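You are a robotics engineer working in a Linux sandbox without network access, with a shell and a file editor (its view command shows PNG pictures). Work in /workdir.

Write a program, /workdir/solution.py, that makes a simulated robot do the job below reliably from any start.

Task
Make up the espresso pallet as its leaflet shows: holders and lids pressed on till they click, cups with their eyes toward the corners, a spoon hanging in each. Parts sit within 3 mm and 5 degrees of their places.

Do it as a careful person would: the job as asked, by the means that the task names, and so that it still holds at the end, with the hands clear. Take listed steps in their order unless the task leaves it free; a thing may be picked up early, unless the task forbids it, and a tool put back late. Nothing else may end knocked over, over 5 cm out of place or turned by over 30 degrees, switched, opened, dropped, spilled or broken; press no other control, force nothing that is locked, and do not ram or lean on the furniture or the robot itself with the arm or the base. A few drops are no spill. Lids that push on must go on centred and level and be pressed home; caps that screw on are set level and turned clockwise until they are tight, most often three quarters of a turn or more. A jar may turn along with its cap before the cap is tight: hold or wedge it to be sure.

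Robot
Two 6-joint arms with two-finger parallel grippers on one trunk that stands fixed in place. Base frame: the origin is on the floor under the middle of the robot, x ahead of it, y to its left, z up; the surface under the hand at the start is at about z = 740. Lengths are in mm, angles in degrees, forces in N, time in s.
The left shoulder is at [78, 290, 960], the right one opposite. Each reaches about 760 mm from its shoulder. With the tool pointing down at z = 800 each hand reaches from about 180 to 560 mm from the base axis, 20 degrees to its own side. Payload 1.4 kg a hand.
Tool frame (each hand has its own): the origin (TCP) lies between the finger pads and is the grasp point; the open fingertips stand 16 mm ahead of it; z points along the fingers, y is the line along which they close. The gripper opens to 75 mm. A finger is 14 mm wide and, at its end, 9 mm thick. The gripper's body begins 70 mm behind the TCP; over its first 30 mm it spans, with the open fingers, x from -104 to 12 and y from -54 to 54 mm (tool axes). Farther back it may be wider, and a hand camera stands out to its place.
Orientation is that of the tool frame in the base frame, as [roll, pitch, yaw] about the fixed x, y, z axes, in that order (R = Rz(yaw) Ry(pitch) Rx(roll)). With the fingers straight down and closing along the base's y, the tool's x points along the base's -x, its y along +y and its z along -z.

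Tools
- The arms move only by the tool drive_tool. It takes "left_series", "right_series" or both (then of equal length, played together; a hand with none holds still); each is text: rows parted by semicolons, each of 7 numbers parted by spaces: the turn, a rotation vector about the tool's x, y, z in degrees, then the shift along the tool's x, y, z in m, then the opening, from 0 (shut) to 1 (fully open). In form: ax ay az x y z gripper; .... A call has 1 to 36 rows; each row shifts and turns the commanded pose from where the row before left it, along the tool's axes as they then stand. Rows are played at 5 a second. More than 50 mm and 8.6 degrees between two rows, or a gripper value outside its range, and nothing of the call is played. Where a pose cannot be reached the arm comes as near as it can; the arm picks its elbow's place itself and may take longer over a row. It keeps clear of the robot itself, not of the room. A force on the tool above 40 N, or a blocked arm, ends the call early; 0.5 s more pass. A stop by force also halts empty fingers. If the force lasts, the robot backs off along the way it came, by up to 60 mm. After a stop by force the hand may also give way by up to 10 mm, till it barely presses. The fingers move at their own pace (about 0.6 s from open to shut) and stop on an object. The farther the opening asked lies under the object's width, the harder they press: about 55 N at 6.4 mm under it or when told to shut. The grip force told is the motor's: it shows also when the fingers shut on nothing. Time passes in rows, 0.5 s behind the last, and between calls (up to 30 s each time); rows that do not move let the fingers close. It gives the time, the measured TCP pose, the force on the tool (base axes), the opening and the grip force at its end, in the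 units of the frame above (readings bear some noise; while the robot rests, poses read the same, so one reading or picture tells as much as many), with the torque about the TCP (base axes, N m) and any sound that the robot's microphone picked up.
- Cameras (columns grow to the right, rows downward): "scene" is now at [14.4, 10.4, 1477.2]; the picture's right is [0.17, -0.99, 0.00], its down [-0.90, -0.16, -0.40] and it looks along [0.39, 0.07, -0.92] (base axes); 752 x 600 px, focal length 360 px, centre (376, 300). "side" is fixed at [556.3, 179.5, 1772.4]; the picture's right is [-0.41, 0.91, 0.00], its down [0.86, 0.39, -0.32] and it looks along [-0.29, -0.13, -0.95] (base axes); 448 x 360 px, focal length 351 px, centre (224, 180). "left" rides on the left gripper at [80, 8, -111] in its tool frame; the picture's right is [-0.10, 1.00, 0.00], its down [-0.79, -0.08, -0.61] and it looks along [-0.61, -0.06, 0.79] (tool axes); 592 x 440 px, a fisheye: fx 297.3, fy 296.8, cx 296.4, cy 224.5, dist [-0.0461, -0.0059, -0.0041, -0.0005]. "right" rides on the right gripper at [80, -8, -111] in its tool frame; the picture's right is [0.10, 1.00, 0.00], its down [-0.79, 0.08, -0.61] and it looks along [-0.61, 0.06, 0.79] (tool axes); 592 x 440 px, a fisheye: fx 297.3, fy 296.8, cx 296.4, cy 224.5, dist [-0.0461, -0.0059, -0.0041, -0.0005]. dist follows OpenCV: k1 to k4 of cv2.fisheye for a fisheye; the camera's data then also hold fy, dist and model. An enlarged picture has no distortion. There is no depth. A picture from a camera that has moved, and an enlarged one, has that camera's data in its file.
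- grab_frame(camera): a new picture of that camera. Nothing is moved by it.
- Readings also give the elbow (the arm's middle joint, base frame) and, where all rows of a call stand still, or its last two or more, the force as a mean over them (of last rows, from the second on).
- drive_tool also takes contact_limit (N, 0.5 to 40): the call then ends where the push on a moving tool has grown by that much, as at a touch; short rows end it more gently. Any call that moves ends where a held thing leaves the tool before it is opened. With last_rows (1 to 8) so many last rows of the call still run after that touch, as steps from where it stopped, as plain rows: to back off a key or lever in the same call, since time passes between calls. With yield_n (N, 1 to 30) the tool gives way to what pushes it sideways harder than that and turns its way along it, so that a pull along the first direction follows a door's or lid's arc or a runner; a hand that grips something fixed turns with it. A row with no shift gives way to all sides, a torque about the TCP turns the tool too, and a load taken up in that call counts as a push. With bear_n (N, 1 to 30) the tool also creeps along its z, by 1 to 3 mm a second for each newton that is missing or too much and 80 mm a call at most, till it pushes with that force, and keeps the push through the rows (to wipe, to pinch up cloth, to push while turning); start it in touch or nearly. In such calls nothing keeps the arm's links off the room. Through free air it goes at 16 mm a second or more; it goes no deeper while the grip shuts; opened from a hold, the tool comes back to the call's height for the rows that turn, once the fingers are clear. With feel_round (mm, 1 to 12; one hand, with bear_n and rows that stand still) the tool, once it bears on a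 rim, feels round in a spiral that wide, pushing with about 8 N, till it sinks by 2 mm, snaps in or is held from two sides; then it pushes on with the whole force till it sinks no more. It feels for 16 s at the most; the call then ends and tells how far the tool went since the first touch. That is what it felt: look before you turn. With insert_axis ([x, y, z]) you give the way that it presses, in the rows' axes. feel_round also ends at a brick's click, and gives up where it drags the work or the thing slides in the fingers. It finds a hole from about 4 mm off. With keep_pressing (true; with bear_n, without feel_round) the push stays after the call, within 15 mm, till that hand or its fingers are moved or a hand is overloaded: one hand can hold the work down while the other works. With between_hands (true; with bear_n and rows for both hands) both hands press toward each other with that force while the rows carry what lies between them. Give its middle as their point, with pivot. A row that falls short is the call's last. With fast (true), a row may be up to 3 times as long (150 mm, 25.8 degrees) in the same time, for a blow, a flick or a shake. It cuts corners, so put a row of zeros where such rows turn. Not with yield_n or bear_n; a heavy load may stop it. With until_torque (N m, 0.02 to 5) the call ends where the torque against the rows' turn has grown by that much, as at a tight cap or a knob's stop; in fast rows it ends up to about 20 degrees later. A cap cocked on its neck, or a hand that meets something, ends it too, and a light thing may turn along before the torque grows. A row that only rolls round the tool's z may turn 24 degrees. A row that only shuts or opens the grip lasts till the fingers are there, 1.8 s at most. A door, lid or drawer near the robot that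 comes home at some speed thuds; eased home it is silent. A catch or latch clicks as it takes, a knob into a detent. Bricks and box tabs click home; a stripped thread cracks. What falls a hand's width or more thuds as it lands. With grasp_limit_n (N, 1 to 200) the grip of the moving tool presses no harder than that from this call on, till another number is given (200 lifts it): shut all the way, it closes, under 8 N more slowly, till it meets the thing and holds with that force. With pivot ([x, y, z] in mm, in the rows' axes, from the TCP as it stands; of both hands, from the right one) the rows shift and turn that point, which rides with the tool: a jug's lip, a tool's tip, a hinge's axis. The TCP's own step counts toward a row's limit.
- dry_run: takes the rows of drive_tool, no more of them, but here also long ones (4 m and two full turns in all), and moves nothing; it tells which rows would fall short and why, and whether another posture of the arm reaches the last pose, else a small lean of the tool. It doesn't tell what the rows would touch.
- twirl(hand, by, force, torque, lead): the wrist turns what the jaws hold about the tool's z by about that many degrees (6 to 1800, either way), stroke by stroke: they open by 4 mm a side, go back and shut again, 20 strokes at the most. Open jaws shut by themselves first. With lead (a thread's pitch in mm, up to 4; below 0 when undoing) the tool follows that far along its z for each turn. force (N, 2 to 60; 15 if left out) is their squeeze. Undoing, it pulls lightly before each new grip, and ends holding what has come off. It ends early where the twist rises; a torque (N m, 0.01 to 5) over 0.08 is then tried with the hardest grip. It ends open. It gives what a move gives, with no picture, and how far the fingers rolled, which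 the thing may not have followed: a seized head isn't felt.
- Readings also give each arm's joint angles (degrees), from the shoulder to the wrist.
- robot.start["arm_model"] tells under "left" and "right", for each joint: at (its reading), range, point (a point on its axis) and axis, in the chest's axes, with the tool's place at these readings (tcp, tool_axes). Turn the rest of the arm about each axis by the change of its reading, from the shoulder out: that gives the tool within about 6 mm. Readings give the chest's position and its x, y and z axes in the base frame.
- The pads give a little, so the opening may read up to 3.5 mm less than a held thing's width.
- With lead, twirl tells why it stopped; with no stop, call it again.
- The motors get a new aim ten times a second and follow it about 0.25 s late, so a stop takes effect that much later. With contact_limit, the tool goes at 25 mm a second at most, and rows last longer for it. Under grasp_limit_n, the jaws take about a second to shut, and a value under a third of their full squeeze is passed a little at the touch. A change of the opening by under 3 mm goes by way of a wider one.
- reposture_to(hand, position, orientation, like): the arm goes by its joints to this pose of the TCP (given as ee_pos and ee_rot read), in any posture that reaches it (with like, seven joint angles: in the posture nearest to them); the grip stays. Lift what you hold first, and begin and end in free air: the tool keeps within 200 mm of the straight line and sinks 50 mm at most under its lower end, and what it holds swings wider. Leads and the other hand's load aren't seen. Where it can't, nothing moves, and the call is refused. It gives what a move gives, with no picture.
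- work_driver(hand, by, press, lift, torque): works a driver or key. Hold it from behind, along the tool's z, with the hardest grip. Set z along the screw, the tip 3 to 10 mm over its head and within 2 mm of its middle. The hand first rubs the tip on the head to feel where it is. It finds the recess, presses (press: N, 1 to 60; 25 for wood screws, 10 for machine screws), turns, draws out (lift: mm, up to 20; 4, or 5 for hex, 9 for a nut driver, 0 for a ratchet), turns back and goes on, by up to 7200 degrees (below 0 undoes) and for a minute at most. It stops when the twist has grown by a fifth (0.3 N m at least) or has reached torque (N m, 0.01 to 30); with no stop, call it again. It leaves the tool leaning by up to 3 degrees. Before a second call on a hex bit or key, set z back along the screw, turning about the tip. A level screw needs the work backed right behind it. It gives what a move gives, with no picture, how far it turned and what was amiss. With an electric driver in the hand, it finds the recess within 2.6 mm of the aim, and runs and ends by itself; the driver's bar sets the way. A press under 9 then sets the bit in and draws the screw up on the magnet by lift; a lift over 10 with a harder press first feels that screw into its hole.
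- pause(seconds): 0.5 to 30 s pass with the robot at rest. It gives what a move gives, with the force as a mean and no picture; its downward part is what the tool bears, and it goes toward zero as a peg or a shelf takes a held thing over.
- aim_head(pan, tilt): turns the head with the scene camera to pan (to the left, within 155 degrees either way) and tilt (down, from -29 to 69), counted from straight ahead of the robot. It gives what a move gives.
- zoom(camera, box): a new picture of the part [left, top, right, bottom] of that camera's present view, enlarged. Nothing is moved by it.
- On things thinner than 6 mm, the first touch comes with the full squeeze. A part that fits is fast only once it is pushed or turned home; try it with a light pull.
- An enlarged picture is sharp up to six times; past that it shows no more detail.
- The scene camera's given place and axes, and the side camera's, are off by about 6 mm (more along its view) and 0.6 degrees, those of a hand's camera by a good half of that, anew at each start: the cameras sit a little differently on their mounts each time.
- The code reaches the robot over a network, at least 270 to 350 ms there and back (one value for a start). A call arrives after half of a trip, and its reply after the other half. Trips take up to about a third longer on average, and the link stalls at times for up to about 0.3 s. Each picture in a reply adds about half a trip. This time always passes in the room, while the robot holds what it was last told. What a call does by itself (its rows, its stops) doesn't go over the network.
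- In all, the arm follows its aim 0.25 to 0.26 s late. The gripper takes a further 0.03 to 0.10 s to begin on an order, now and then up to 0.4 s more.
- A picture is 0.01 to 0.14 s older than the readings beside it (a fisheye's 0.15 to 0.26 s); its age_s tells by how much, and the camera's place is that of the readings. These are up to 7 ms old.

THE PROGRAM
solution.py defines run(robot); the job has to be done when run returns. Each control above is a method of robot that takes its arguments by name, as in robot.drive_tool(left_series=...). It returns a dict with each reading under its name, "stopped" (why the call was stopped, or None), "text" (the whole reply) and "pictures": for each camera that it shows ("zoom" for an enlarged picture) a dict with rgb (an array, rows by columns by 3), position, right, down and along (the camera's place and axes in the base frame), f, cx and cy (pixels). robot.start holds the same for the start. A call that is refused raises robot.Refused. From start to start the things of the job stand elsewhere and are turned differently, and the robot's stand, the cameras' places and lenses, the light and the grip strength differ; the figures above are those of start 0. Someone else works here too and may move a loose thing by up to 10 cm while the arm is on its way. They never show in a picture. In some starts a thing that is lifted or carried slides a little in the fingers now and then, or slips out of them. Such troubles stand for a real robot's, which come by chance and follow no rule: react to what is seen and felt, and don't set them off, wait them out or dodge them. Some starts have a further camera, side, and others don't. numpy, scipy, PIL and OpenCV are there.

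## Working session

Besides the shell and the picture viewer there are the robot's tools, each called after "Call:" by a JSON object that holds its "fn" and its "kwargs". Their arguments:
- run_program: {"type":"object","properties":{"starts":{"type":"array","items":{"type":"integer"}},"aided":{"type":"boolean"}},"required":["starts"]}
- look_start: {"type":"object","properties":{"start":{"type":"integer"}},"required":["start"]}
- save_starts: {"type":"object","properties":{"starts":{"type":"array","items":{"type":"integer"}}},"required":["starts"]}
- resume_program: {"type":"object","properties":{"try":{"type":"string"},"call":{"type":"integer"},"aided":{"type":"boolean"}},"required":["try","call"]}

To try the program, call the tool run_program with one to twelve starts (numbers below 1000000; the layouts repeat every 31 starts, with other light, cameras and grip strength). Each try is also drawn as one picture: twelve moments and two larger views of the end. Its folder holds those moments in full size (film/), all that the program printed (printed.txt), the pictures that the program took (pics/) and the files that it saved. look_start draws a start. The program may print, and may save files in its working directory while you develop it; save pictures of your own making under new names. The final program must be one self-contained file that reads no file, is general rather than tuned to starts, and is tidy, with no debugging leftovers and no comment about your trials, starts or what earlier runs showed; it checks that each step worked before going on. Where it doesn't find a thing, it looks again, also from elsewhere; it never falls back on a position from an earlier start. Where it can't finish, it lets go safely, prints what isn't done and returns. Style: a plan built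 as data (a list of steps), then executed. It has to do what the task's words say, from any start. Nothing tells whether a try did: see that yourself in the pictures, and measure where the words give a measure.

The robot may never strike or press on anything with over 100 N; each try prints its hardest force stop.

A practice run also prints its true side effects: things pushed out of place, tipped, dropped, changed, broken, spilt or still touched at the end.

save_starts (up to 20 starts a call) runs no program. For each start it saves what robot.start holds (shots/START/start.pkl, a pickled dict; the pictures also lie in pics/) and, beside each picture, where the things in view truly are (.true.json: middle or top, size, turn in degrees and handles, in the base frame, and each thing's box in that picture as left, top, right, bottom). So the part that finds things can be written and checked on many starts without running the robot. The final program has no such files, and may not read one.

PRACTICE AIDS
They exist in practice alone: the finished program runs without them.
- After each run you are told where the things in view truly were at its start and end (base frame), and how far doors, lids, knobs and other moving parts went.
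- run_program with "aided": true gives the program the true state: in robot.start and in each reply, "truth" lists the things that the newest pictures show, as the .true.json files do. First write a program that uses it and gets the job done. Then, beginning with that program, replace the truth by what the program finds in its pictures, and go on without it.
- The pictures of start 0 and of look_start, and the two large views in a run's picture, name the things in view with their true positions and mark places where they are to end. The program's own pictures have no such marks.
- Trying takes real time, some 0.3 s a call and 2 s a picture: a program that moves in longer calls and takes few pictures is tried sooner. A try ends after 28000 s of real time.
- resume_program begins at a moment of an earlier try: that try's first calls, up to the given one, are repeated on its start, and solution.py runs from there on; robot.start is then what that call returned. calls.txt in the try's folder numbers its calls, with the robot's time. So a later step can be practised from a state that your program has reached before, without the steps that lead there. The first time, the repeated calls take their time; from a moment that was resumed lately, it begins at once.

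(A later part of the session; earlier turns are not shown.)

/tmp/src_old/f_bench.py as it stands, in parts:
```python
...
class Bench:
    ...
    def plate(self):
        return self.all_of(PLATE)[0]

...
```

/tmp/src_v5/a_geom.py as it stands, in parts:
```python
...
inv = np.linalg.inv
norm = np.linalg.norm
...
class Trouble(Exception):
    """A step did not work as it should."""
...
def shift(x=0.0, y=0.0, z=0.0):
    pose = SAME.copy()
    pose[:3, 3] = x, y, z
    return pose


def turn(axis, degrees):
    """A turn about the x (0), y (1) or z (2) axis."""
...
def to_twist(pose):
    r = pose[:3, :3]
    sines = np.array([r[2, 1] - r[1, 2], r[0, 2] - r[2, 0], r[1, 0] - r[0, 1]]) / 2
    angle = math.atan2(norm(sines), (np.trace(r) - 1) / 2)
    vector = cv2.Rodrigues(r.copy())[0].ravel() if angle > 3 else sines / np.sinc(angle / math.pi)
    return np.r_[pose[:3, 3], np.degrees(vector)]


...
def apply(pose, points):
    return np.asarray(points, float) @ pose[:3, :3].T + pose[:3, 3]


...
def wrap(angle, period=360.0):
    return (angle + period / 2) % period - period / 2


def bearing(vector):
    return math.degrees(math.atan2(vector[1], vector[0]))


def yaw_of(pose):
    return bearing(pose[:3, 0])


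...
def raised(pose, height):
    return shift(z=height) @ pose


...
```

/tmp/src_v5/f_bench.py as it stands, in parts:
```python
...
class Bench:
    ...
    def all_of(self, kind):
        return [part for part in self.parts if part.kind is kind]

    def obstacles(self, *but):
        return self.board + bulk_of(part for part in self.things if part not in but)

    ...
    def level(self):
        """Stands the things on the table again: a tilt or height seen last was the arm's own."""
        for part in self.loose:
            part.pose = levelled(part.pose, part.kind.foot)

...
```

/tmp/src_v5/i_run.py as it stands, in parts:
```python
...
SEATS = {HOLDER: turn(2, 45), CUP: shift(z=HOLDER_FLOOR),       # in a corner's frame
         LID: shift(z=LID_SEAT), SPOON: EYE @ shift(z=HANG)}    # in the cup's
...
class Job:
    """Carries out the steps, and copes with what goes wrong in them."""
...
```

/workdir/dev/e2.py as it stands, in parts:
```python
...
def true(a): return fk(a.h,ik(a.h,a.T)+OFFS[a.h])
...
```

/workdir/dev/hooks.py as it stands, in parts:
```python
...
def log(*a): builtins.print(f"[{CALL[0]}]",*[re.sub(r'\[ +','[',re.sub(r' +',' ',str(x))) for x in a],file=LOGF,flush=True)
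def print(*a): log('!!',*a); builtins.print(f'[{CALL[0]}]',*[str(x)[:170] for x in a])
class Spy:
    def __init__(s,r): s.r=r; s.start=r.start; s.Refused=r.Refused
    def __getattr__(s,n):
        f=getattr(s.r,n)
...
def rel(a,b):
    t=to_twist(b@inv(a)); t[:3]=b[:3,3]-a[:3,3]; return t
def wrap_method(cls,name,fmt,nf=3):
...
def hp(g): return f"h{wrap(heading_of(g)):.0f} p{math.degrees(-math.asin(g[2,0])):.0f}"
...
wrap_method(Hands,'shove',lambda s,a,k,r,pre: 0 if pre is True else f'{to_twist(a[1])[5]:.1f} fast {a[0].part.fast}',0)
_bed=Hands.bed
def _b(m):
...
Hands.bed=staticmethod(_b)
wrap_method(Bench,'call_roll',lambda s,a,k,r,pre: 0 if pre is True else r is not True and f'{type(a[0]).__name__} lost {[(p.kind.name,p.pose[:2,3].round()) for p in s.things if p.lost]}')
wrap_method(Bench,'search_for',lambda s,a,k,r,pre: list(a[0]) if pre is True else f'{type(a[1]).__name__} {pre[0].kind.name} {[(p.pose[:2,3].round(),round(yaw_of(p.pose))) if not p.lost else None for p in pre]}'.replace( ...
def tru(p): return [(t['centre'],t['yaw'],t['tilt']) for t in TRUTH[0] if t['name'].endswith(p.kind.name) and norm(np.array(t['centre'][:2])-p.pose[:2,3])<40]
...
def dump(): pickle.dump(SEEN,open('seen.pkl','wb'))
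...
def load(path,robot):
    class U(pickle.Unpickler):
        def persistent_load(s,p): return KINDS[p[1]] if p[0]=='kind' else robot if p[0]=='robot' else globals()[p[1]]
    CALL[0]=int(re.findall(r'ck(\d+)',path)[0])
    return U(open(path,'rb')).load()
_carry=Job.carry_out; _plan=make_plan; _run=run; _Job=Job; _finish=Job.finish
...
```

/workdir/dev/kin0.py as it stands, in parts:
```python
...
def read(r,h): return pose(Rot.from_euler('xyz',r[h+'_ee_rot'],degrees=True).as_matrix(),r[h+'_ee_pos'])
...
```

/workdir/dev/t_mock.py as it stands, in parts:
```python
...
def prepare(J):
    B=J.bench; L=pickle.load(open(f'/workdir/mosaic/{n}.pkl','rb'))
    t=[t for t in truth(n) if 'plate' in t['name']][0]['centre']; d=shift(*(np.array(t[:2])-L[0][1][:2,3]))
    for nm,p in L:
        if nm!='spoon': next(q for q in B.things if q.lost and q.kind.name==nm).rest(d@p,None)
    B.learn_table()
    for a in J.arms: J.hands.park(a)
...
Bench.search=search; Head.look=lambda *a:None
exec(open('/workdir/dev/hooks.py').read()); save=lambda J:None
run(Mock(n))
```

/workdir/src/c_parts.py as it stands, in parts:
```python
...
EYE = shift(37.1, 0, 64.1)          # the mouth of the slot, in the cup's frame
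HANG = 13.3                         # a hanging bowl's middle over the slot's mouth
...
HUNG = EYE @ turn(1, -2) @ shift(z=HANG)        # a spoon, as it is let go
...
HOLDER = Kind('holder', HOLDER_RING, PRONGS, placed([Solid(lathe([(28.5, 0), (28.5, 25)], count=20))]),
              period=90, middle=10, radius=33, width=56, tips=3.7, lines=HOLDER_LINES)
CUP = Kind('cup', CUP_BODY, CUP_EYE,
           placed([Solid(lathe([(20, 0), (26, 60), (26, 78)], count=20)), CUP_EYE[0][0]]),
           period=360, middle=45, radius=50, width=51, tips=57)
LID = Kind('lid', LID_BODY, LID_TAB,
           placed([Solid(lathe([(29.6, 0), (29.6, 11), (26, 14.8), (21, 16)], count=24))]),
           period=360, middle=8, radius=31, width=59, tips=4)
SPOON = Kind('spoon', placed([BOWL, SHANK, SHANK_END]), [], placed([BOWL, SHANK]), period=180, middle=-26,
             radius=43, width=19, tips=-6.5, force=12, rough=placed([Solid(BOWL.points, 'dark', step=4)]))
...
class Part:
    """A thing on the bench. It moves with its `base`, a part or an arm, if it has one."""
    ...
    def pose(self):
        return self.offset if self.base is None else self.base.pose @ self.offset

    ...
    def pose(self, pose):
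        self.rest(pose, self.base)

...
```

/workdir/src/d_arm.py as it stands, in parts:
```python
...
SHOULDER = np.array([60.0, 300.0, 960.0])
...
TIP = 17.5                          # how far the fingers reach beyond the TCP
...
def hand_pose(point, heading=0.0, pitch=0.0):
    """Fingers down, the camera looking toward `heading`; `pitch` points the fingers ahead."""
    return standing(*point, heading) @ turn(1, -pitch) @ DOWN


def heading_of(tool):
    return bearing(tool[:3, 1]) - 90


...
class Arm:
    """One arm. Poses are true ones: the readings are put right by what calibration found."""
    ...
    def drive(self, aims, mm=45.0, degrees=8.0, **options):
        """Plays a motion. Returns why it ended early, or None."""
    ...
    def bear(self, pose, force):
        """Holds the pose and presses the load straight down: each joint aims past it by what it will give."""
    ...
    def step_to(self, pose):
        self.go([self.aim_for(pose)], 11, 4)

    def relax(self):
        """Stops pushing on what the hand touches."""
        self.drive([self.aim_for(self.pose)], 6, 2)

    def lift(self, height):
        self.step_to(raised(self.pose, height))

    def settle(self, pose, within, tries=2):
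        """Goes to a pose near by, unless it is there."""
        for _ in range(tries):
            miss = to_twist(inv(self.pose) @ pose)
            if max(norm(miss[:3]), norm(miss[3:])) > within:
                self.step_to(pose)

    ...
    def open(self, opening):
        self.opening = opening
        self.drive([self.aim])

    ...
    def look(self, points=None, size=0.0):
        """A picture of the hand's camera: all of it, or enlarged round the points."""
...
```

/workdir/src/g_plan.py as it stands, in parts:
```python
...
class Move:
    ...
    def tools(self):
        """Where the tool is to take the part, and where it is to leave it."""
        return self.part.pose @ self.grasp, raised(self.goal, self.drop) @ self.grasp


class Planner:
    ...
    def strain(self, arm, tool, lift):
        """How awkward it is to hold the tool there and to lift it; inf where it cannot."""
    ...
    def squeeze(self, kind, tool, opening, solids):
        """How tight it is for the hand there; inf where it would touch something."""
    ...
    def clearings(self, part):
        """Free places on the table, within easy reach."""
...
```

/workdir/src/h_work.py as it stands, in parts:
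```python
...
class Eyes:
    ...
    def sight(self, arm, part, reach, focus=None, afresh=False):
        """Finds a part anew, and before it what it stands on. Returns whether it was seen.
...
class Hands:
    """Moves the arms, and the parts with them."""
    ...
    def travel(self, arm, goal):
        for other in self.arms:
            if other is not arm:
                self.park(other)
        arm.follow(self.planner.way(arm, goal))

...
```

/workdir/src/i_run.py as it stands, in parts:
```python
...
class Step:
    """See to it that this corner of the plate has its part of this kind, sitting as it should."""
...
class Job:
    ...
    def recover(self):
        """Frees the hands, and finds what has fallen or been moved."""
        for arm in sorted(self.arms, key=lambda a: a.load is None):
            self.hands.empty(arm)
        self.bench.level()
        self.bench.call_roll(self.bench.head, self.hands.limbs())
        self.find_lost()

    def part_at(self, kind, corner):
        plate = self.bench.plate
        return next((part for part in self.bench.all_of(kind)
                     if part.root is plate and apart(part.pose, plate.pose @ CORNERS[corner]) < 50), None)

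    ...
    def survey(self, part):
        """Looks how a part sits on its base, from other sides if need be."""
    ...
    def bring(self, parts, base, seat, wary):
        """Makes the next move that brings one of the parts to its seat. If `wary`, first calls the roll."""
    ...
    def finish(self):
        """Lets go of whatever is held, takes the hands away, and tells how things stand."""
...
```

```bash
cd /workdir; python3 - <<'E'
s=open('dev/hooks.py').read()
a=s.index('_bed=Hands.bed'); b=s.index("wrap_method(Bench,'call_roll'")
s=s[:a]+"""_bear=Arm.bear
def _b(s,pose,force):
    _bear(s,pose,force); log('bear',force,'F',LAST[s.name+'_ft_force'],'off',rel(pose,s.pose))
Arm.bear=_b
wrap_method(Eyes,'strays',lambda s,a,k,r,pre: 0 if pre is True else f'{r:.1f}' if r!='EXC' else r,1)
"""+s[b:]
open('dev/hooks.py','w').write(s)
E
cat dev/t_mock.py; cat dev/t_plan.py; cat /tmp/ed.py; python3 -c "
import json;d=json.load(open([__import__('glob').glob('shots/1/pics/*scene*.true.json')][0][0]));print(json.dumps(d)[:1500])"; grep -n "^def \|^class \|    def " src/b_vision.py src/e_find.py
```

```text
# control-flow test: an ideal robot, no pictures
exec(open('/workdir/dev/lib.py').read())
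import os,random
from scipy.spatial.transform import Rotation as Ro
os.makedirs('/tmp/mock',exist_ok=True); os.chdir('/tmp/mock')
n=int(sys.argv[1]); rnd=random.Random(int(sys.argv[2])); PT=float(sys.argv[3])
class Mock(Mosaic):
    class Refused(Exception): pass
    def __init__(s,n):
        super().__init__(n); s.T={};s.w={};s.t=0
        for h in SIDES:
            r,p,y=s.start[h+'_ee_rot']; s.T[h]=standing(*s.start[h+'_ee_pos'],y)@turn(1,p)@turn(0,r); s.w[h]=75
    def reply(s,text=''):
        d={'stopped':None,'text':text,'t':s.t}
        for h,T in s.T.items():
            d.update({h+'_ee_pos':T[:3,3].tolist(),h+'_ee_rot':Ro.from_matrix(T[:3,:3]).as_euler('xyz',True).tolist(),h+'_grip_width':s.w[h],h+'_ft_force':[0,0,0],h+'_elbow':[100,300*SIDES[h],1200]})
        return d
    def pause(s,seconds): return s.reply()
    def dry_run(s,**k): return {'text':'ok'}
    def drive_tool(s,**k):
        h='left' if 'left_series' in k else 'right'; J=JOB[0]; arm=[a for a in J.arms if a.name==h][0]; text=''
        for row in k[h+'_series'].split(';'):
            v=np.array(row.split(),float); assert norm(v[3:6])<=.05 and norm(v[:3])<=8.6; s.T[h]=s.T[h]@from_twist(np.r_[v[3:6]*1000,v[:3]]); s.t+=.2
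        if v[6]>0: s.w[h]=v[6]*75
        elif arm.load is None: s.w[h]=min(J.bench.parts,key=lambda p:norm(apply(p.pose,[0,0,p.kind.tips+14])-s.T[h][:3,3])).kind.width-1
        if arm.load and arm.load.kind in(HOLDER,LID) and 'contact_limit' in k: text='heard: snap'
        return s.reply(text)
def prepare(J):
    B=J.bench; L=pickle.load(open(f'/workdir/mosaic/{n}.pkl','rb'))
    t=[t for t in truth(n) if 'plate' in t['name']][0]['centre']; d=shift(*(np.array(t[:2])-L[0][1][:2,3]))
    for nm,p in L:
        if nm!='spoon': next(q for q in B.things if q.lost and q.kind.name==nm).rest(d@p,None)
    B.learn_table()
    for a in J.arms: J.hands.park(a)
Job.prepare=prepare
def refit(s,arm,part,picture,frame,reach,doubt,afresh,variants=None):
    part.marks_seen=True
    if afresh and part.kind is SPOON: part.offset=part.seat@shift(z=-HANG)@turn(rnd.randrange(2),rnd.gauss(0,2.5))@shift(z=HANG)
    if afresh and part.kind is CUP and part.base: part.offset=part.offset@turn(2,rnd.gauss(0,1.6))
    return True
def sight_load(s,arm,give=0):
    if rnd.random()<PT: raise Trouble('mock trouble %d'%rnd.randrange(99))
Eyes.refit=refit; Eyes.sight_load=sight_load; Eyes.stays=lambda *a:True; Arm.look=lambda *a:None; Bench.call_roll=lambda *a:True
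def search(s,*a):
    for p in s.things: p.lost=False
Bench.search=search; Head.look=lambda *a:None
exec(open('/workdir/dev/hooks.py').read()); save=lambda J:None
run(Mock(n))
exec(open('/workdir/dev/lib.py').read())
def hp(g): return f"{wrap(heading_of(g)):.0f}/{math.degrees(-math.asin(g[2,0])):.0f}"
def az(p,v): return bearing(apply(inv(p.pose if p.kind is CUP else p.base.pose),apply(v,CAMERA_AT))-[37,0,0])
for n in map(int,sys.argv[1:]):
    F=Mosaic(n); J=Job(F); B=J.bench; Pn=J.planner; L=pickle.load(open(f'/workdir/mosaic/{n}.pkl','rb'))
    t=[t for t in truth(n) if 'plate' in t['name']][0]['centre']; d=shift(*(np.array(t[:2])-L[0][1][:2,3]))
    for nm,p in L:
        if nm!='spoon': next(q for q in B.things if q.lost and q.kind.name==nm).rest(d@p,None)
    B.learn_table()
    for a in J.arms: a.read=hand_pose((260,470*a.side,1000),20*a.side); a.reaches=lambda t:True
    t0=time.process_time(); plan=make_plan(B,Pn); out=f'{n}'; last=None
    for k,st in enumerate(plan[:26]):
        kind=st.kind
        if kind is PLATE:
            mo=Pn.plate_shift()
            if mo is not None:
                m=Pn.best_shove([p for p in B.parts if p.base is B.plate],mo); out+=f' SLIDE {mo[:2,3].round()} {m and (m.arm.name,hp(m.grasp),round(m.cost))}'; B.plate.pose=mo@B.plate.pose
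            continue
        if kind is not last and k<19: out+=f' {time.process_time()-t0:.0f}s\n  {kind.name if k<18 else "check"}:'; t0=time.process_time(); last=kind
        if k>=18:
            p=J.part_at(kind,st.corner)
            if kind is CUP: m=Pn.best_shove([J.part_at(LID,st.corner)],SAME); out+=f' [tw {m and round(m.cost)}'
            else:
                m=Pn.next_move([p],*J.place_for(st)); out+=f' re {m.arm.name[0]}{hp(inv(p.base.pose)@m.tools()[1])}/{m.drop}({m.cost:.0f})' if m else ' re NONE'
                out+=' az '+','.join(f'{a.name[0]}{az(p,v):.0f}/{hp(v).split("/")[1]}' for a,v in itertools.islice(Pn.lookouts(J.arms,p),2))+']'
            continue
        for _ in range(3):
            if J.part_at(kind,st.corner): J.part_at(kind,st.corner).wanted=True; out+=';'; break
            base,off=J.place_for(st); m=J.choose(Pn.next_move,[p for p in B.all_of(kind) if not p.wanted],base,off)
            if not m: out+=' NONE'; break
            a=m.arm; out+=f' {a.name[0]}{hp(m.grasp)}'+(f'/{m.drop}' if m.drop>0 else '')+f'({m.cost:.0f})'
            try:
                a.opening=a.width=opening_for(kind); T=raised(m.part.pose@m.grasp,HOVER); v=next(Pn.lookouts([a],m.part,heading_of(T)),None)
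                if v is None: out+='!V'
                else: Pn.way(a,v[1]); a.read=v[1]
                Pn.way(a,T); a.read=raised(m.part.pose@m.grasp,LIFTS[kind]); m.part.rest(raised(m.part.pose,LIFTS[kind]),a); a.load=m.part; a.opening=a.width=kind.width
                T=raised(m.goal,LIFTS[kind])@m.grasp; Pn.way(a,T); a.read=T; J.hands.check_room(m)
            except Trouble as e: out+='!'+str(e)[:12]
            a.load=None; m.part.rest(m.goal,m.base)
            if m.base and next(Pn.lookouts(J.arms,m.part),None) is None: out+='!v'
    print(out,f'{time.process_time()-t0:.0f}s',flush=True)
import re
def sub(f,a,b,n=1):
    p='/workdir/'+(f if '/' in f else 'src/'+f); s=open(p).read()
    assert s.count(a)>=1, (f,a[:60])
    assert n!=1 or s.count(a)==1,(f,'many',a[:60])
    open(p,'w').write(s.replace(a,b))
def cut(f,start,end,new):
    p='/workdir/'+(f if '/' in f else 'src/'+f); s=open(p).read()
    i=s.index(start); j=s.index(end,i+1) if end else len(s)
    open(p,'w').write(s[:i]+new+s[j:])
{"time_s": 0.0, "things": [{"name": "pallet plate", "centre": [417.0, 87.0, 756.0], "size": [170.0, 170.0, 31.0], "yaw": 84.0, "tilt": 0, "foot_top_z": [740.0, 771.0], "box": [315, 257, 406, 336]}, {"name": "espresso cup", "centre": [360.0, 277.0, 779.0], "size": [68.0, 51.0, 78.0], "yaw": -169.0, "tilt": 0, "foot_top_z": [740.0, 818.0], "box": [260, 282, 285, 315]}, {"name": "mocha spoon", "centre": [504.0, -103.0, 789.0], "size": [5.0, 20.0, 82.0], "yaw": -169.0, "tilt": 0, "foot_top_z": [748.0, 830.0], "box": [445, 253, 455, 273]}, {"name": "espresso cup", "centre": [361.0, 370.0, 779.0], "size": [68.0, 51.0, 78.0], "yaw": -176.0, "tilt": 0, "foot_top_z": [740.0, 818.0], "box": [213, 276, 246, 310]}, {"name": "mocha spoon", "centre": [511.0, -141.0, 789.0], "size": [5.0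, 20.0, 82.0], "yaw": -169.0, "tilt": 0, "foot_top_z": [748.0, 830.0], "box": [461, 252, 472, 272]}, {"name": "espresso cup", "centre": [467.0, 247.0, 779.0], "size": [68.0, 51.0, 78.0], "yaw": 166.0, "tilt": 0, "foot_top_z": [740.0, 818.0], "box": [284, 265, 309, 277]}, {"name": "mocha spoon", "centre": [519.0, -178.0, 789.0], "size": [5.0, 20.0, 82.0], "yaw": -169.0, "tilt": 0, "foot_top_z": [748.0, 830.0], "box": [476, 251, 489, 271]}, {"name": "espresso cup", "centre": [464.0, 350.0, 779.0], "size": [68.0, 51.0, 78.0], "yaw": -141.0, "tilt": 0, "foot_top_z": [740.0, 818.0], "box": [235, 239, 260, 274]}, {"name": "mocha spoon", "centre": [526.0, -215.0, 789.0], "size": [5.0, 20.0, 82.0], "yaw": -169.0, "t
src/b_vision.py:3:class Solid:
src/b_vision.py:10:    def __init__(self, points, cue=None, blend=None, step=2.0, flat=False):
src/b_vision.py:20:    def outline(self, eye):
src/b_vision.py:36:    def crossing(self, eye, points, margin):
src/b_vision.py:48:    def distance(self, points):
src/b_vision.py:52:def lathe(profile, x=0.0, y=0.0, count=61):
src/b_vision.py:59:def box(xs, ys, zs):
src/b_vision.py:63:def placed(solids, pose=np.eye(4)):
src/b_vision.py:67:def balls_round(model):
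src/b_vision.py:73:def sample(image, pixels):
src/b_vision.py:78:def silent(model):
src/b_vision.py:88:class Fit:
src/b_vision.py:95:    def confirms(self, expected):
src/b_vision.py:101:class Picture:
src/b_vision.py:104:    def __init__(self, data):
src/b_vision.py:115:    def bent(self, angle):
src/b_vision.py:118:    def project(self, points):
src/b_vision.py:128:    def on_level(self, pixels, z):
src/b_vision.py:139:    def shows(self, pixels, margin=3):
src/b_vision.py:146:    def scale_at(self, point):
src/b_vision.py:151:    def green(colours):
src/b_vision.py:156:    def blue(colours):
src/b_vision.py:160:    def unshaded(colours):
src/b_vision.py:164:    def contrast(self, inner, outer, cues):
src/b_vision.py:175:    def outline(self, model, pose, hiders=()):
src/b_vision.py:202:    def in_front(self, hiders, points):
src/b_vision.py:211:    def normals(self, pose, points, along, insides):
src/b_vision.py:218:    def blank(self, solid):
src/b_vision.py:224:    def grain(self, blur):
src/b_vision.py:235:    def scan(self, model, pose, offsets, hiders=(), gap=1.5, samples=110):
src/b_vision.py:257:    def edges(self, pixels, normals, cues, reach):
src/b_vision.py:274:    def fit(self, model, guess, doubt, hiders=(), reach=4.0, frame=None):
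src/b_vision.py:283:        def pose_at(t):
src/e_find.py:3:def grid(reach, step):
src/e_find.py:8:def best_shift(picture, model, guesses, reach, hiders=(), axes=np.eye(3), toll=0.02):
src/e_find.py:22:def turns_of(pose, angles):
src/e_find.py:26:def leans(ahead, aside=(0,)):
src/e_find.py:30:def locate(picture, model, guess, frame, reach, doubt, hiders, variants=(SAME,)):
src/e_find.py:42:def best_turn(picture, kind, pose, span, hiders=()):
src/e_find.py:49:def fit_turn(picture, kind, pose, span, hiders):
src/e_find.py:59:def candidates(picture, model, yaws, spots, step):
src/e_find.py:79:def fit_standing(picture, kind, model, guess, reach, hiders):
src/e_find.py:90:class Head:
src/e_find.py:93:    def __init__(self, robot):
src/e_find.py:98:    def look(self, points=None, size=0.0):
```

```bash
cd /workdir; export OMP_NUM_THREADS=1 OPENBLAS_NUM_THREADS=1; sed -i 's/Eyes.stays=lambda \*a:True;/Eyes.stays=lambda *a:True; Eyes.strays=lambda *a:0;/' dev/t_mock.py; (timeout 500 python3 dev/t_mock.py 1 1 0.0 2>&1 | tail -5; tail -3 /tmp/mock/log.txt) & timeout 550 python3 dev/t_plan.py 0 2 5 10 2>&1 | tail -40; wait; cat src/e_find.py | sed -n 1,60p; sed -n 86,100p src/b_vision.py; sed -n 274,306p src/b_vision.py
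```

```text
[384] The pallet is made up.
[384]  drive  F [0, 0, 0] z 1000.0075758453935 w 24.999975  ['']
[384] !! The pallet is made up.
[384] END t 643.0000000000092 cpu 41.156239275
0 2s
  holder: r45/8(2); SLIDE [40.  0.] ('left', '-45/8', 2); r45/8(3); r-15/-8(4); r-15/-16(4); 6s
  cup: l150/8(2); l150/-0(3); l165/-8(4); l-15/-0(6); 5s
  lid: l120/8(3); l45/8(3); l-45/8(3); l-60/8(3); 8s
  spoon: r0/8/2(6); r0/8/2(5); r0/8/2(6); r0/16/2(11); 5s
  check: [tw 2 re l-180/6/2(5) az l-45/25,r45/25] [tw 2 re r-180/6/2(6) az r45/25,r-45/25] [tw 2 re r-180/6/2(7) az r-45/25,l60/-0] [tw 2 re l-180/6/2(6) az l45/25,l0/12] 5s
2 1s
  holder: l-90/8(3);; r45/24(4); r45/24(4); r45/8(3); 5s
  cup: l150/8(2); l-150/8(2); l15/8(6); l-150/8(3); 4s
  lid: l60/16(3); l-90/16(4); l90/31(6); l-150/24(5); 7s
  spoon: r0/31/2(7) l-180/16/2(12); l0/53/2(9); r0/31/2(7) l-180/8/2(8); r0/38/2(8); 6s
  check: [tw 3 re l0/18/2(11) az r-60/25,l74/-10] [tw 2 re l-180/6/2(6) az l45/25,l-45/25] [tw 2 re l-0/10/2(9) az l45/25,l-0/-10] [tw 2 re r-180/14/2(6) az r45/25,r0/25] 3s
Traceback (most recent call last):
  File "/workdir/dev/t_plan.py", line 24, in <module>
    m=Pn.next_move([p],*J.place_for(st)); out+=f' re {m.arm.name[0]}{hp(inv(p.base.pose)@m.tools()[1])}/{m.drop}({m.cost:.0f})' if m else ' re NONE'
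  File "/workdir/src/g_plan.py", line 179, in next_move
    grasps[part] = self.grasps(part.kind, part.pose, solids)
                               ^^^^^^^^^
AttributeError: 'NoneType' object has no attribute 'kind'
# ---------------------------------------------------------------- finding things in pictures

def grid(reach, step):
    ticks = np.arange(-round(reach / step), round(reach / step) + 1) * step
    return box(ticks, ticks, (0,))


def best_shift(picture, model, guesses, reach, hiders=(), axes=np.eye(3), toll=0.02):
    """Of the guesses, each shifted by up to `reach` along two axes, the one that fits best.

    The whole `reach` costs `toll` of the score.
    """
    step = max(1.0, reach / 12)
    offsets = grid(reach, step) @ axes
    gap = max(1.5, 0.8 * step * picture.scale_at(guesses[0][:3, 3]))
    scores = np.array([picture.scan(model, guess, offsets, hiders, gap) for guess in guesses])
    scores -= toll * norm(offsets, axis=1) / reach
    i, j = np.unravel_index(np.argmax(scores), scores.shape)
    return Fit(shift(*offsets[j]) @ guesses[i], scores[i, j])


def turns_of(pose, angles):
    return [pose @ turn(2, angle) for angle in angles]


def leans(ahead, aside=(0,)):
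    return [turn(0, a) @ turn(1, b) for a in aside for b in ahead]


def locate(picture, model, guess, frame, reach, doubt, hiders, variants=(SAME,)):
    """Fits a model that may be `reach` from the guess any way, and turned in `frame` as the variants are."""
    view = unit(frame[:3, 3] - picture.pose[:3, 3])
    depths = [shift(*depth * reach * view) for depth in ((0, -0.5, 0.5) if reach > 10 else (0,))]
    starts = [best_shift(picture, model, [depth @ frame @ variant @ inv(frame) @ guess for depth in depths],
                         reach, hiders, np.vstack([square_to(view), view])) for variant in variants]
    fits = sorted(starts, key=lambda fit: -fit.score)[:6]
    for width in (5, 2.5) if reach > 10 else (2.5 if len(variants) < 20 else 1.5,):
        fits = [picture.fit(model, fit.pose, doubt, hiders, width, fit.pose @ inv(guess) @ frame) for fit in fits]
    return max(fits, key=lambda fit: fit.matched / (fit.matched + 6) * fit.score)


def best_turn(picture, kind, pose, span, hiders=()):
    """The pose, turned by up to `span` to where the marks fit best."""
    gap = max(1.5, 0.8 * picture.scale_at(pose[:3, 3]))
    return max(turns_of(pose, np.arange(-span, span + 1, 3.0)),
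               key=lambda p: picture.scan(kind.marks_alone, p, np.zeros((1, 3)), hiders, gap)[0])


def fit_turn(picture, kind, pose, span, hiders):
    """The pose, turned just as the marks show; None where too little of them is to be seen."""
    near = best_turn(picture, kind, pose, span, hiders)
    fit = picture.fit(kind.marks_alone, near, (0.4, 0.4, 0.01, 0.01, 0.01, 4), hiders, 1.5, near)
    change = yaw_of(inv(pose) @ fit.pose)
    if fit.score < 0.55 or fit.matched < (24 if abs(change) < 5 else 36) or fit.spread[5] > 1.6:
        return None
    return pose @ turn(2, change)


def candidates(picture, model, yaws, spots, step):
    """Those of the spots, `step` apart, where the model may stand; best first."""

@dataclass
class Fit:
    """A pose found in a picture. `score` is the share of the outline in view that matched."""
    pose: np.ndarray
    score: float = 0.0
    matched: int = 0
    spread: np.ndarray = field(default_factory=lambda: np.full(6, np.inf))

    def confirms(self, expected):
        """Whether the thing is there; a long outline just where it was expected may match less well."""
        least = 0.36 if self.matched > 90 and apart(self.pose, expected) < 7 else 0.5
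        return self.score > least and self.matched >= 16


    def fit(self, model, guess, doubt, hiders=(), reach=4.0, frame=None):
        """The pose near `guess` at which the model's outline lies on the picture's edges.

        `doubt` gives the guess's uncertainty along and about the axes of `frame`.
        """
        frame = shift(*guess[:3, 3]) if frame is None else frame
        twist, prior = np.zeros(6), np.diag(1 / np.square(np.array(doubt, float)))
        scale, local = self.scale_at(frame[:3, 3]), inv(frame) @ guess

        def pose_at(t):
            return frame @ from_twist(t) @ local

        last = max(2.5, 0.9 * scale)
        for width in np.geomspace(max(reach * scale, last), last, 4):
            pose = pose_at(twist)
            points, along, insides, cues = self.outline(model, pose, hiders)
            if len(points) < 12:
                return Fit(guess)
            pixels, normals = self.normals(pose, points, along, insides)
            gaps, clear = self.edges(pixels, normals, cues, width)
            slopes = np.stack([np.sum((self.project(apply(pose_at(twist + d), points)) - pixels)
                                      * normals, 1) / 0.01 for d in np.eye(6) * 0.01], 1)
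            step = np.zeros(6)
            for soft in np.geomspace(width, width / 3.5, 6):
                weights = clear * (clear > 0.15) / (1 + ((gaps - slopes @ step) / soft) ** 2) ** 2
                weight = slopes.T * weights @ slopes / (2 * soft) ** 2
                pull = slopes.T * weights @ gaps / (2 * soft) ** 2
                step = np.linalg.solve(weight + prior, pull - prior @ twist)
            twist = twist + step
        good = (clear > 0.15) & (abs(gaps - slopes @ step) < last / 2)
        return Fit(pose_at(twist), good.mean(), good.sum(), np.sqrt(np.diag(inv(weight + prior))))
```

```bash
cd /workdir; export OMP_NUM_THREADS=1 OPENBLAS_NUM_THREADS=1; python3 - <<'E'
s=open('dev/t_plan.py').read()
s=s.replace("            p=J.part_at(kind,st.corner)\n","            p=J.part_at(kind,st.corner)\n            if p is None: out+=' MISSING'; continue\n")
s=s.replace("+(f'/{m.drop}' if m.drop>0 else '')+f'({m.cost:.0f})'","+(f'/{m.drop}' if m.drop>2 else '')+(f'H{wrap(heading_of(m.tools()[1])-yaw_of(m.base.pose)):.0f}{m.base.kind.name[0]}' if kind is SPOON else '')+f'({m.cost:.0f})'")
open('dev/t_plan.py','w').write(s)
E
(timeout 550 python3 dev/t_plan.py 5 1 3 4 6 > /tmp/a1 2>&1 &  timeout 550 python3 dev/t_plan.py 10 7 8 9 11 2 >/tmp/a2 2>&1; wait); cat /tmp/a1 /tmp/a2 | grep -v '^  \(cup\|check\)'
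```

```text
5 2s
  holder: r-15/16(3);; r-105/-0(3); l-75/-0(3); r90/-8(3); 6s
  lid: r-120/8(3); r-60/31(4); r30/45(7) r75/16(3); l-135/49(7) l-45/24(4); 12s
  spoon: r0/8H-180c(5) l0/16H180c(7); NONE r0/8H180c(5); r0/8H-180c(5); 4s
1 1s
  holder: l-75/8(3);; l-135/8(3); r45/24(4); r45/38(8); 4s
  lid: l165/16(4); l-150/16(4); l-15/31(4); l105/38(5) l-165/-0(4); 10s
  spoon: r0/16H180c(5) l-180/16H0c(13); l0/53H-180c(9); r0/16H180c(5) l-180/8H-0c(9); r0/16H180c(5); 6s
3 1s
  holder: r-15/8(3);; l-15/8(3); r75/-0(3); l15/-8(3); 5s
  lid: l135/8(3); l135/8(3); l-105/8(3); l45/8(3); 7s
  spoon: r0/16H180c(5) l-180/8H0c(7); l0/31H-180c(10); r0/16H180c(6); NONE 5s
4 1s
  holder: l-45/8(3);; l-45/8(3); r-45/16(3); r45/31(4); 5s
  lid: l-180/16(3); l45/16(4); l-105/16(4); l30/24(5); 7s
  spoon: r0/38H180c(8) l-180/8H-0c(8); r0/53H180c(8) l-180/16H0c(12); l0/53H-180c(9); r0/53H180c(8); 6s
6 1s
  holder: l-90/8(2);; r45/16(3); l15/-0(3); r45/8(3); 5s
  lid: l30/8(3); l-165/16(3); l75/24(4); l30/45(6) l-45/8(3); 9s
  spoon: r0/16H180c(6) l-180/8H0c(9); l0/38H-180c(9); r0/24H180c(6) l-180/-0H-0c(7); r0/31H180c(7); 7s
10 1s
  holder: l-90/8(3);; r15/8(3); r15/8(3); r-75/8(3); 5s
  lid: r90/-0(3); l-105/24(4); l90/24(5); l-90/31(6); 8s
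  spoon: r0/31H-180c(7) l-180/16H-0c(12); r0/38H-180c(8) l0/8H180c(6); r0/53H-180c(8); NONE 6s
7 1s
  holder: l0/8(3);; r-15/8(3); l15/8(3); r15/-0(3); 4s
  lid: l45/8(3); l-150/-0(3); l45/8(3); l-120/8(3); 6s
  spoon: r0/16H180c(5) l-180/8H0c(7); l0/31H-180c(10); r0/16H180c(5) l-180/-0H-0c(7); r0/16H180c(5); 6s
8 1s
  holder: r-45/-0(3);; l-45/24(4); r-45/-0(3); r-15/16(3); 5s
  lid: l135/-0(3); l60/8(4); r15/31(5); l165/24(4) r-165/-0(4); 11s
  spoon: r0/8H180c(5) l-180/16H0c(13); l0/38H-180c(8); r0/16H180c(5) l0/-0H180c(8); r0/16H180c(5); 5s
9 1s
  holder: l-15/8(2);; r45/8(2); r0/8(3); r0/-0(3); 4s
  lid: l30/8(3); l135/8(3); l45/8(3); l-45/8(3); 5s
  spoon: r0/8H-180c(6); l0/24H-180c(8); r0/8H180c(5) l0/-0H180c(8); r0/16H180c(5); 4s
11 1s
  holder: l-105/8(3);; l-90/24(4); r45/8(3); r45/16(4); 5s
  lid: l-120/8(3); l0/38(9); l-30/31(4); l0/38(8); 6s
  spoon: r0/24H180c(6) l-180/16H0c(13); r0/24H180c(6) l0/8H-180c(6); r0/24H180c(7) l0/-0H180c(9); r0/31H180c(7); 8s
2 1s
  holder: l-90/8(3);; r45/24(4); r45/24(4); r45/8(3); 5s
  lid: l60/16(3); l-90/16(4); l90/31(6); l-150/24(5); 6s
  spoon: r0/31H180c(7) l-180/16H0c(12); l0/53H-180c(9); r0/31H180c(7) l-180/8H-0c(8); r0/38H180c(8); 5s
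```

```bash
cd /workdir; cat > dev/x1.py <<'E'
# ---- experiment: stiffness, finger edge, spoon release variants
T0=time.time(); DR=[]
_drive=Arm.drive
def _d(s,*a,**k):
    r=_drive(s,*a,**k)
    DR.append((CALL[0],s.name,s.aim,s.read,s.trail,LAST[s.name+'_ft_force'],LAST[s.name+'_moment'],LAST.get(s.name+'_joint angles'),r,TAG[0])); return r
Arm.drive=_d; TAG=['']
def slot():
    for k in range(12):
        try: os.mkdir(f'/workdir/dev/slots/{k}'); return k
        except FileExistsError: pass
def probe_bear(J,arm):
    H=J.hands; spots=[s for s in J.planner.clearings(J.bench.all_of(CUP)[0])]
    for pitch,swing in ((0,0),(25,0),(45,0),(-16,0),(30,50)):
        opts=[hand_pose(s,bearing(s-SHOULDER*[1,arm.side,1])+swing*arm.side,pitch)@shift(z=-TIP) for s in spots]
        opts=[t for t in opts if J.planner.squeeze(HOLDER,raised(t,3),20,J.bench.obstacles())<np.inf]
        if not opts: continue
        tool=min(opts,key=lambda t:J.planner.strain(arm,t,30))
        if J.planner.strain(arm,tool,30)==np.inf: continue
        arm.opening=20; H.travel(arm,raised(tool,30)); arm.settle(raised(tool,22),0.5)
        TAG[0]=f'touch{pitch}'
        arm.drive([raised(arm.aim,-45)],3,contact_limit=7); arm.relax(); arm.relax()
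        at=arm.pose; log('PROBE',pitch,swing,at[:3,3],'F',LAST[arm.name+'_ft_force'],'tipz',apply(at,[0,0,TIP])[2])
        arm.load=Part(HOLDER,shift(z=TIP),arm); TAG[0]=f'bear{pitch}'
        for f in (7,15,23): arm.bear(at,f)
        arm.load=None; arm.relax(); TAG[0]=f'raw{pitch}'; base=arm.aim
        for d in (3,6,10):
            arm.drive([raised(base,-d)]*2,4); log('raw',d,LAST[arm.name+'_ft_force'],rel(at,arm.pose))
            if arm.push>20: break
        arm.relax(); TAG[0]=''; arm.lift(40)
def probe_edge(J):
    H=J.hands; plate=J.bench.plate; P=J.planner
    def tool_at(k,d,z,pitch): return plate.pose@turn(2,90*k)@hand_pose((-84.6-d,0,z),0,pitch)@shift(z=-TIP)
    others=J.bench.obstacles(plate)
    c=[(P.strain(a,tool_at(k,20,-24,0),40)+P.strain(a,tool_at(k,5,-2,0),40)+P.squeeze(HOLDER,tool_at(k,35,-24,0),20,others),k,a.name) for k in range(4) for a in J.arms]
    cost,k,name=min(c); arm=[a for a in J.arms if a.name==name][0]; log('EDGE',cost,k,name)
    if cost==np.inf: return
    arm.opening=20; H.travel(arm,tool_at(k,0,40,0)); J.eyes.sight(arm,plate,14,apply(tool_at(k,-10,0,0),[0,0,TIP]))
    def loc(): return apply(inv(plate.pose@turn(2,90*k)@shift(x=-84.6)),apply(arm.pose,[0,0,TIP]))
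    arm.settle(tool_at(k,-9,12,0),1); J.eyes.sight(arm,plate,4,apply(arm.pose,[0,0,TIP]))
    arm.drive([raised(arm.aim,-25)],3,contact_limit=6); arm.relax(); log('top',loc()); arm.lift(10)
    for z,pitch in ((-3,0),(-7,0),(-12,0),(-17,0),(-22,0),(-22,-12),(-22,-22)):
        d=10-z*1.3*(1-pitch/22)
        if P.strain(arm,tool_at(k,d,z,pitch),20)==np.inf or P.squeeze(HOLDER,tool_at(k,d+4,z,pitch),20,others)==np.inf: continue
        arm.step_to(tool_at(k,d+4,10,pitch)); arm.step_to(tool_at(k,d+4,z,pitch)); arm.settle(tool_at(k,d+4,z,pitch),0.7)
        way=(plate.pose@turn(2,90*k))[:3,0]; out=[]; TAG[0]='edge'
        for i in range(24):
            arm.drive([shift(*way*2)@arm.aim],4); out.append(loc()[[0,2]])
            if arm.lag>5.5: break
        log('edge',z,pitch,'ang',hp(arm.pose),np.array(out[-7:]).T.round(1).tolist(),LAST[arm.name+'_ft_force']); TAG[0]=''
        arm.step_to(tool_at(k,d+4,z,pitch)); arm.step_to(tool_at(k,d+4,12,pitch))
    arm.lift(40); J.eyes.sight(arm,plate,14,apply(tool_at(k,-10,0,0),[0,0,TIP]))
VAR=[(2,2.3,2),(0,0,2),(0.5,3.3,1.5),(0,0,8)]
UP=EYE@shift(z=HANG)
_let=Hands.let_go
def _l(s,arm,pose,base):
    p=arm.load
    if p.kind is SPOON and base is not None:
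        arm.look(p.middle,60)
        log('PRE',to_twist(inv(base.pose@EYE)@p.pose@shift(z=-HANG)),'w',arm.width,[(t['name'][-3:],t['centre'],t['yaw'],t['tilt']) for t in TRUTH[0] if t['name'][-3:] in('cup','oon') and norm(np.array(t['centre'][:2])-p.pose[:2,3])<40])
    _let(s,arm,pose,base)
Hands.let_go=_l
def experiment(robot):
    global HUNG,TO_WALL,DROPS
    k=slot(); J=Job(robot); J.prepare(); log('SLOT',k,time.time()-T0)
    try:
        if k%2==0: probe_bear(J,J.arms[k//2%2])
        else: probe_edge(J)
    except Trouble as t: log('probe failed',t); J.recover()
    J.bench.level()
    plan=_plan(J.bench,J.planner); hard=[s.corner for s in plan if s.kind is SPOON][:4]
    corners=[hard[3]] if k<2 else [hard[3],hard[0]] if k==2 else [hard[1]]
    J.index=0
    for kind in (HOLDER,CUP,LID):
        for c in corners: _carry(J,Step(kind,c))
    log('BUILT',time.time()-T0); n=k
    while time.time()-T0<46*60:
        lean,TO_WALL,drop=VAR[n%4]; c=corners[(n//4)%len(corners)]; n+=1
        DROPS=(drop,)+tuple(d for d in (8,15,22,29) if d>drop); HUNG=SEATS[SPOON]=EYE@turn(1,-lean)@shift(z=HANG)
        try:
            cup=J.part_at(CUP,c)
            for _ in range(3):
                there=J.part_at(SPOON,c); J.bench.level(); J.planner.shunned=[]
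                if not J.bring([there] if there else J.bench.all_of(SPOON),cup,HUNG,False): raise Trouble('no move')
                there=J.part_at(SPOON,c)
                if there: break
            J.survey(there)
            log('RESULT',(lean,TO_WALL,drop),to_twist(inv(EYE)@there.offset@shift(z=-HANG)),'cup',to_twist(inv(cup.seat)@cup.offset),tru(there),tru(cup),round(time.time()-T0))
        except Trouble as t:
            print('trouble',t)
            if 'no move' in str(t): break
            try: J.recover()
            except Trouble as t: print('recover',t); break
    J.finish()
def run(robot):
    try: experiment(Spy(robot))
    except Exception: print(traceback.format_exc()[-160:]); log(traceback.format_exc()[-900:])
    dump(); pickle.dump(DR,open('drives.pkl','wb'))
E
export OMP_NUM_THREADS=1 OPENBLAS_NUM_THREADS=1; rm -rf dev/slots; mkdir -p dev/slots
sed -e "s#^run(Mock(n))#exec(open('/workdir/dev/x1.py').read().replace('46*60','25')); run(Mock(n))#" -e "s#h+'_ft_force':\[0,0,0\],#h+'_ft_force':[0,0,0],h+'_moment':[0,0,0],#" dev/t_mock.py > /tmp/t_mock_x.py
for l in 1 2 8 11; do timeout 200 python3 /tmp/t_mock_x.py $l 1 0 2>&1 | tail -3; grep -E 'PROBE|EDGE|RESULT|====|failed|Error|edge ' /tmp/mock/log.txt | cut -c1-150 | head -16; done
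```

```text
[609] Not done: the holder at corner 1 is not in place; the holder at corner 2 is not in place; the holder at corner 3 is not in place; the cup at corner 1 is not in place; the
[6] PROBE 45 0 [639.2 -19. 729.4] F [0, 0, 0] tipz 716.983275931045
[15] choose ==== move right holder [406.6 -196.8] h-15 p8 -> [369.7 48.8 767. ] H75 base plate drop 0 cost 2.6 t21.999999999999954 cpu4 
[30] choose ==== move left cup [366.4 278.5] h150 p8 -> [369.7 48.8 772. ] H15 base plate drop 0 cost 2.4 t46.000000000000114 cpu6 
[44] choose ==== move left lid [574.3 381.4] h-180 p16 -> [369.7 48.8 839.5] H-180 base cup drop 0 cost 3.7 t72.8000000000005 cpu7 
[59] choose ==== move right spoon [525.1 -216.2] h0 p16 -> [340.5 26.7 849.4] H-180 base cup drop 2 cost 5.4 t99.00000000000087 cpu9 
[84] RESULT (2, 2.3, 2) [-0. 0. -0. 3.1 5.6 -179.8] cup [-0. -0. 0. 0. 0. -1.6] [] [] 9
[84] choose ==== move right spoon [340. 27.3] h0 p16 -> [340.1 26.4 849.4] H-180 base cup drop 2 cost 6.0 t130.00000000000117 cpu10 
[108] RESULT (0, 0, 2) [-0. 0. -0. 0. -3.6 -180. ] cup [-0. -0. 0. 0. 0. -1.6] [] [] 10
[108] choose ==== move right spoon [340.4 26. ] h0 p16 -> [340.2 26.5 849.4] H-180 base cup drop 1.5 cost 5.7 t150.99999999999997 cpu11 
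[132] RESULT (0.5, 3.3, 1.5) [-0. 0. 0. 0.7 -0. 180. ] cup [-0. -0. 0. 0. 0. -1.6] [] [] 10
[132] choose ==== move right spoon [340. 26.3] h0 p16 -> [340.1 26.4 849.4] H-180 base cup drop 8 cost 5.4 t171.5999999999988 cpu11 
[156] RESULT (0, 0, 8) [-0. 0. 0. 8.6 -0. -179.8] cup [-0. -0. 0. 0. 0. -1.6] [] [] 11
[156] choose ==== move right spoon [341.1 27.1] h0 p16 -> [340.5 26.7 849.4] H-180 base cup drop 2 cost 6.8 t191.79999999999765 cpu12 
[179] RESULT (2, 2.3, 2) [0. 0. 0. 0.5 -0. -180. ] cup [-0. -0. 0. 0. 0. -1.6] [] [] 12
[179] choose ==== move right spoon [340.2 26.4] h0 p16 -> [340.1 26.4 849.4] H-180 base cup drop 2 cost 5.7 t212.59999999999647 cpu13 
[203] RESULT (0, 0, 2) [-0. 0. 0. 8.6 -0. 179.8] cup [-0. -0. 0. 0. 0. -1.6] [] [] 13
[816] Not done: the holder at corner 1 is not in place; the holder at corner 2 is not in place; the holder at corner 3 is not in place; the cup at corner 1 is not in place; the
[1] EDGE 1.3726782712954209 0 left
[32] edge -3 0 ang h-1 p0 [[18.1, 20.1, 22.1, 24.1, 26.1, 28.1, 30.1], [-3.0, -3.0, -3.0, -3.0, -3.0, -3.0, -3.0]] [0, 0, 0]
[60] edge -7 0 ang h-1 p0 [[12.9, 14.9, 16.9, 18.9, 20.9, 22.9, 24.9], [-7.0, -7.0, -7.0, -7.0, -7.0, -7.0, -7.0]] [0, 0, 0]
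[88] edge -12 0 ang h-1 p0 [[6.4, 8.4, 10.4, 12.4, 14.4, 16.4, 18.4], [-12.0, -12.0, -12.0, -12.0, -12.0, -12.0, -12.0]] [0, 0, 0]
[116] edge -17 0 ang h-1 p0 [[-0.1, 1.9, 3.9, 5.9, 7.9, 9.9, 11.9], [-17.0, -17.0, -17.0, -17.0, -17.0, -17.0, -17.0]] [0, 0, 0]
[144] edge -22 0 ang h-1 p0 [[-6.6, -4.6, -2.6, -0.6, 1.4, 3.4, 5.4], [-22.0, -22.0, -22.0, -22.0, -22.0, -22.0, -22.0]] [0, 0, 0]
[172] edge -22 -12 ang h-1 p-12 [[-22.2, -20.2, -18.2, -16.2, -14.2, -12.2, -10.2], [-22.0, -22.0, -22.0, -22.0, -22.0, -22.0, -22.0]] [0, 0, 0]
[200] edge -22 -22 ang h-1 p-22 [[-35.2, -33.2, -31.2, -29.2, -27.2, -25.2, -23.2], [-22.0, -22.0, -22.0, -22.0, -22.0, -22.0, -22.0]] [0, 0, 0]
[203] choose ==== move left holder [357.2 -44.7] h-105 p8 -> [371.5 67.5 767. ] H-15 base plate drop 0 cost 2.5 t69.00000000000044 cpu3 
[217] choose ==== move left cup [372.4 248.7] h150 p8 -> [371.5 67.5 772. ] H15 base plate drop 0 cost 2.4 t88.80000000000072 cpu5 
[230] choose ==== move left lid [579.6 362.4] h60 p16 -> [371.5 67.5 839.5] H60 base cup drop 0 cost 3.8 t109.20000000000101 cpu6 
[244] choose ==== move right spoon [599.2 -142.9] h0 p31 -> [344.3 42.3 849.4] H-180 base cup drop 2 cost 6.9 t130.80000000000112 cpu7 
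[269] RESULT (0, 0, 2) [0. 0. 0. 0. -5.6 179.9] cup [0. -0. 0. 0. 0. -1.6] [] [] 8
[269] choose ==== move right spoon [343.7 42.9] h0 p16 -> [344.4 42.4 849.4] H-180 base cup drop 1.5 cost 5.9 t162.19999999999933 cpu9 
[293] RESULT (0.5, 3.3, 1.5) [-0. 0. -0. -0.8 3.6 180. ] cup [0. -0. 0. 0. 0. -1.6] [] [] 9
[293] choose ==== move right spoon [344.7 42. ] h0 p16 -> [344.3 42.3 849.4] H-180 base cup drop 8 cost 5.6 t183.19999999999814 cpu9 
[434] Not done: the holder at corner 1 is not in place; the holder at corner 3 is not in place; the cup at corner 1 is not in place; the cup at corner 3 is not in place; the li
[6] PROBE 0 0 [425. -275. 734.5] F [0, 0, 0] tipz 717.0090449922253
[20] PROBE 25 0 [417.6 -275.5 732.9] F [0, 0, 0] tipz 716.9943319565629
[34] PROBE 45 0 [412.7 -275.8 729.4] F [0, 0, 0] tipz 716.982810115561
[48] PROBE -16 0 [429.8 -274.7 733.8] F [0, 0, 0] tipz 716.9833427511236
[62] PROBE 30 50 [418.9 -268.7 732.2] F [0, 0, 0] tipz 717.0032019079962
[71] choose ==== move right holder [397.8 -128.4] h45 p8 -> [360.5 20.5 767. ] H45 base plate drop 0 cost 2.5 t71.20000000000047 cpu5 
[85] choose ==== move right holder [304.7 -131.8] h-45 p-0 -> [446.5 21.5 767. ] H135 base plate drop 0 cost 2.9 t90.00000000000074 cpu7 
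[100] choose ==== move left cup [374.6 312.3] h150 p8 -> [360.5 20.5 772. ] H15 base plate drop 0 cost 2.5 t114.00000000000108 cpu8 
[114] choose ==== move left cup [360.5 20.5] h150 p8 -> [360.5 20.5 772. ] H15 base plate drop 0 cost 2.8 t140.20000000000059 cpu10 
[126] choose ==== move right cup [304.2 214.7] h135 p31 -> [446.5 21.5 772. ] H90 base plate drop 0 cost 5.2 t152.79999999999987 cpu11 
[140] choose ==== move right cup [446.5 21.5] h135 p24 -> [446.5 21.5 772. ] H90 base plate drop 0 cost 4.1 t181.59999999999823 cpu12 
[152] choose ==== move left lid [546.2 155.8] h45 p8 -> [360.5 20.5 839.5] H45 base cup drop 0 cost 3.3 t195.59999999999744 cpu13 
[169] choose ==== move left lid [567.1 305.5] h30 p16 -> [446.5 21.5 839.5] H30 base cup drop 0 cost 3.4 t229.99999999999548 cpu15 
[183] choose ==== move right spoon [496.9 -190. ] h0 p8 -> [335. -6.3 849.4] H-180 base cup drop 1.5 cost 5.0 t250.9999999999943 cpu16 
[209] RESULT (0.5, 3.3, 1.5) [-0. 0. -0. -0.8 0.7 180. ] cup [0. -0. 0. 0. 0. 0.5] [] [] 16
[209] choose ==== move right spoon [335. -6.3] h0 p16 -> [334.9 -6.3 849.4] H-180 base cup drop 8 cost 5.4 t283.79999999999245 cpu18 
[871] Not done: the holder at corner 1 is not in place; the holder at corner 2 is not in place; the holder at corner 4 is not in place; the cup at corner 1 is not in place; the
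[1] EDGE 1.4040125699563304 0 left
[32] edge -3 0 ang h3 p-0 [[18.1, 20.1, 22.1, 24.1, 26.1, 28.1, 30.1], [-3.0, -3.0, -3.0, -3.0, -3.0, -3.0, -3.0]] [0, 0, 0]
[60] edge -7 0 ang h3 p-0 [[12.9, 14.9, 16.9, 18.9, 20.9, 22.9, 24.9], [-7.0, -7.0, -7.0, -7.0, -7.0, -7.0, -7.0]] [0, 0, 0]
[88] edge -12 0 ang h3 p-0 [[6.4, 8.4, 10.4, 12.4, 14.4, 16.4, 18.4], [-12.0, -12.0, -12.0, -12.0, -12.0, -12.0, -12.0]] [0, 0, 0]
[116] edge -17 0 ang h3 p-0 [[-0.1, 1.9, 3.9, 5.9, 7.9, 9.9, 11.9], [-17.0, -17.0, -17.0, -17.0, -17.0, -17.0, -17.0]] [0, 0, 0]
[144] edge -22 0 ang h3 p-0 [[-6.6, -4.6, -2.6, -0.6, 1.4, 3.4, 5.4], [-22.0, -22.0, -22.0, -22.0, -22.0, -22.0, -22.0]] [0, 0, 0]
[172] edge -22 -12 ang h3 p-12 [[-22.2, -20.2, -18.2, -16.2, -14.2, -12.2, -10.2], [-22.0, -22.0, -22.0, -22.0, -22.0, -22.0, -22.0]] [0, 0, 0]
[200] edge -22 -22 ang h3 p-22 [[-35.2, -33.2, -31.2, -29.2, -27.2, -25.2, -23.2], [-22.0, -22.0, -22.0, -22.0, -22.0, -22.0, -22.0]] [0, 0, 0]
[203] choose ==== move left holder [357. -82.9] h-105 p8 -> [376.1 136. 767. ] H-15 base plate drop 0 cost 2.6 t71.00000000000047 cpu4 
[217] choose ==== move left cup [374.4 365.5] h-180 p8 -> [376.1 136. 772. ] H-45 base plate drop 0 cost 2.3 t90.60000000000075 cpu5 
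[230] choose ==== move left lid [564.1 270.4] h-120 p8 -> [376.1 136. 839.5] H-120 base cup drop 0 cost 3.2 t110.00000000000102 cpu6 
[245] choose ==== move right spoon [594.7 -192.5] h0 p38 -> [278.2 211.8 817.4] H-180 base cup drop 8 cost 5.3 t135.20000000000087 cpu7 
[270] choose ==== move left spoon [277.4 212. ] h0 p8 -> [349.4 161.7 849.4] H-180 base cup drop 8 cost 4.7 t167.79999999999902 cpu8 
[298] RESULT (0, 0, 8) [-0. 0. -0. 0. -3.6 -180. ] cup [-0. -0. 0. 0. 0. -1.6] [] [] 8
[298] choose ==== move left spoon [349. 161.4] h0 p8 -> [349.7 161.4 849.4] H-180 base cup drop 2 cost 5.4 t204.39999999999694 cpu9 
[321] RESULT (2, 2.3, 2) [-0. 0. -0. 1.7 -0. -180. ] cup [-0. -0. 0. 0. 0. -1.6] [] [] 9
```

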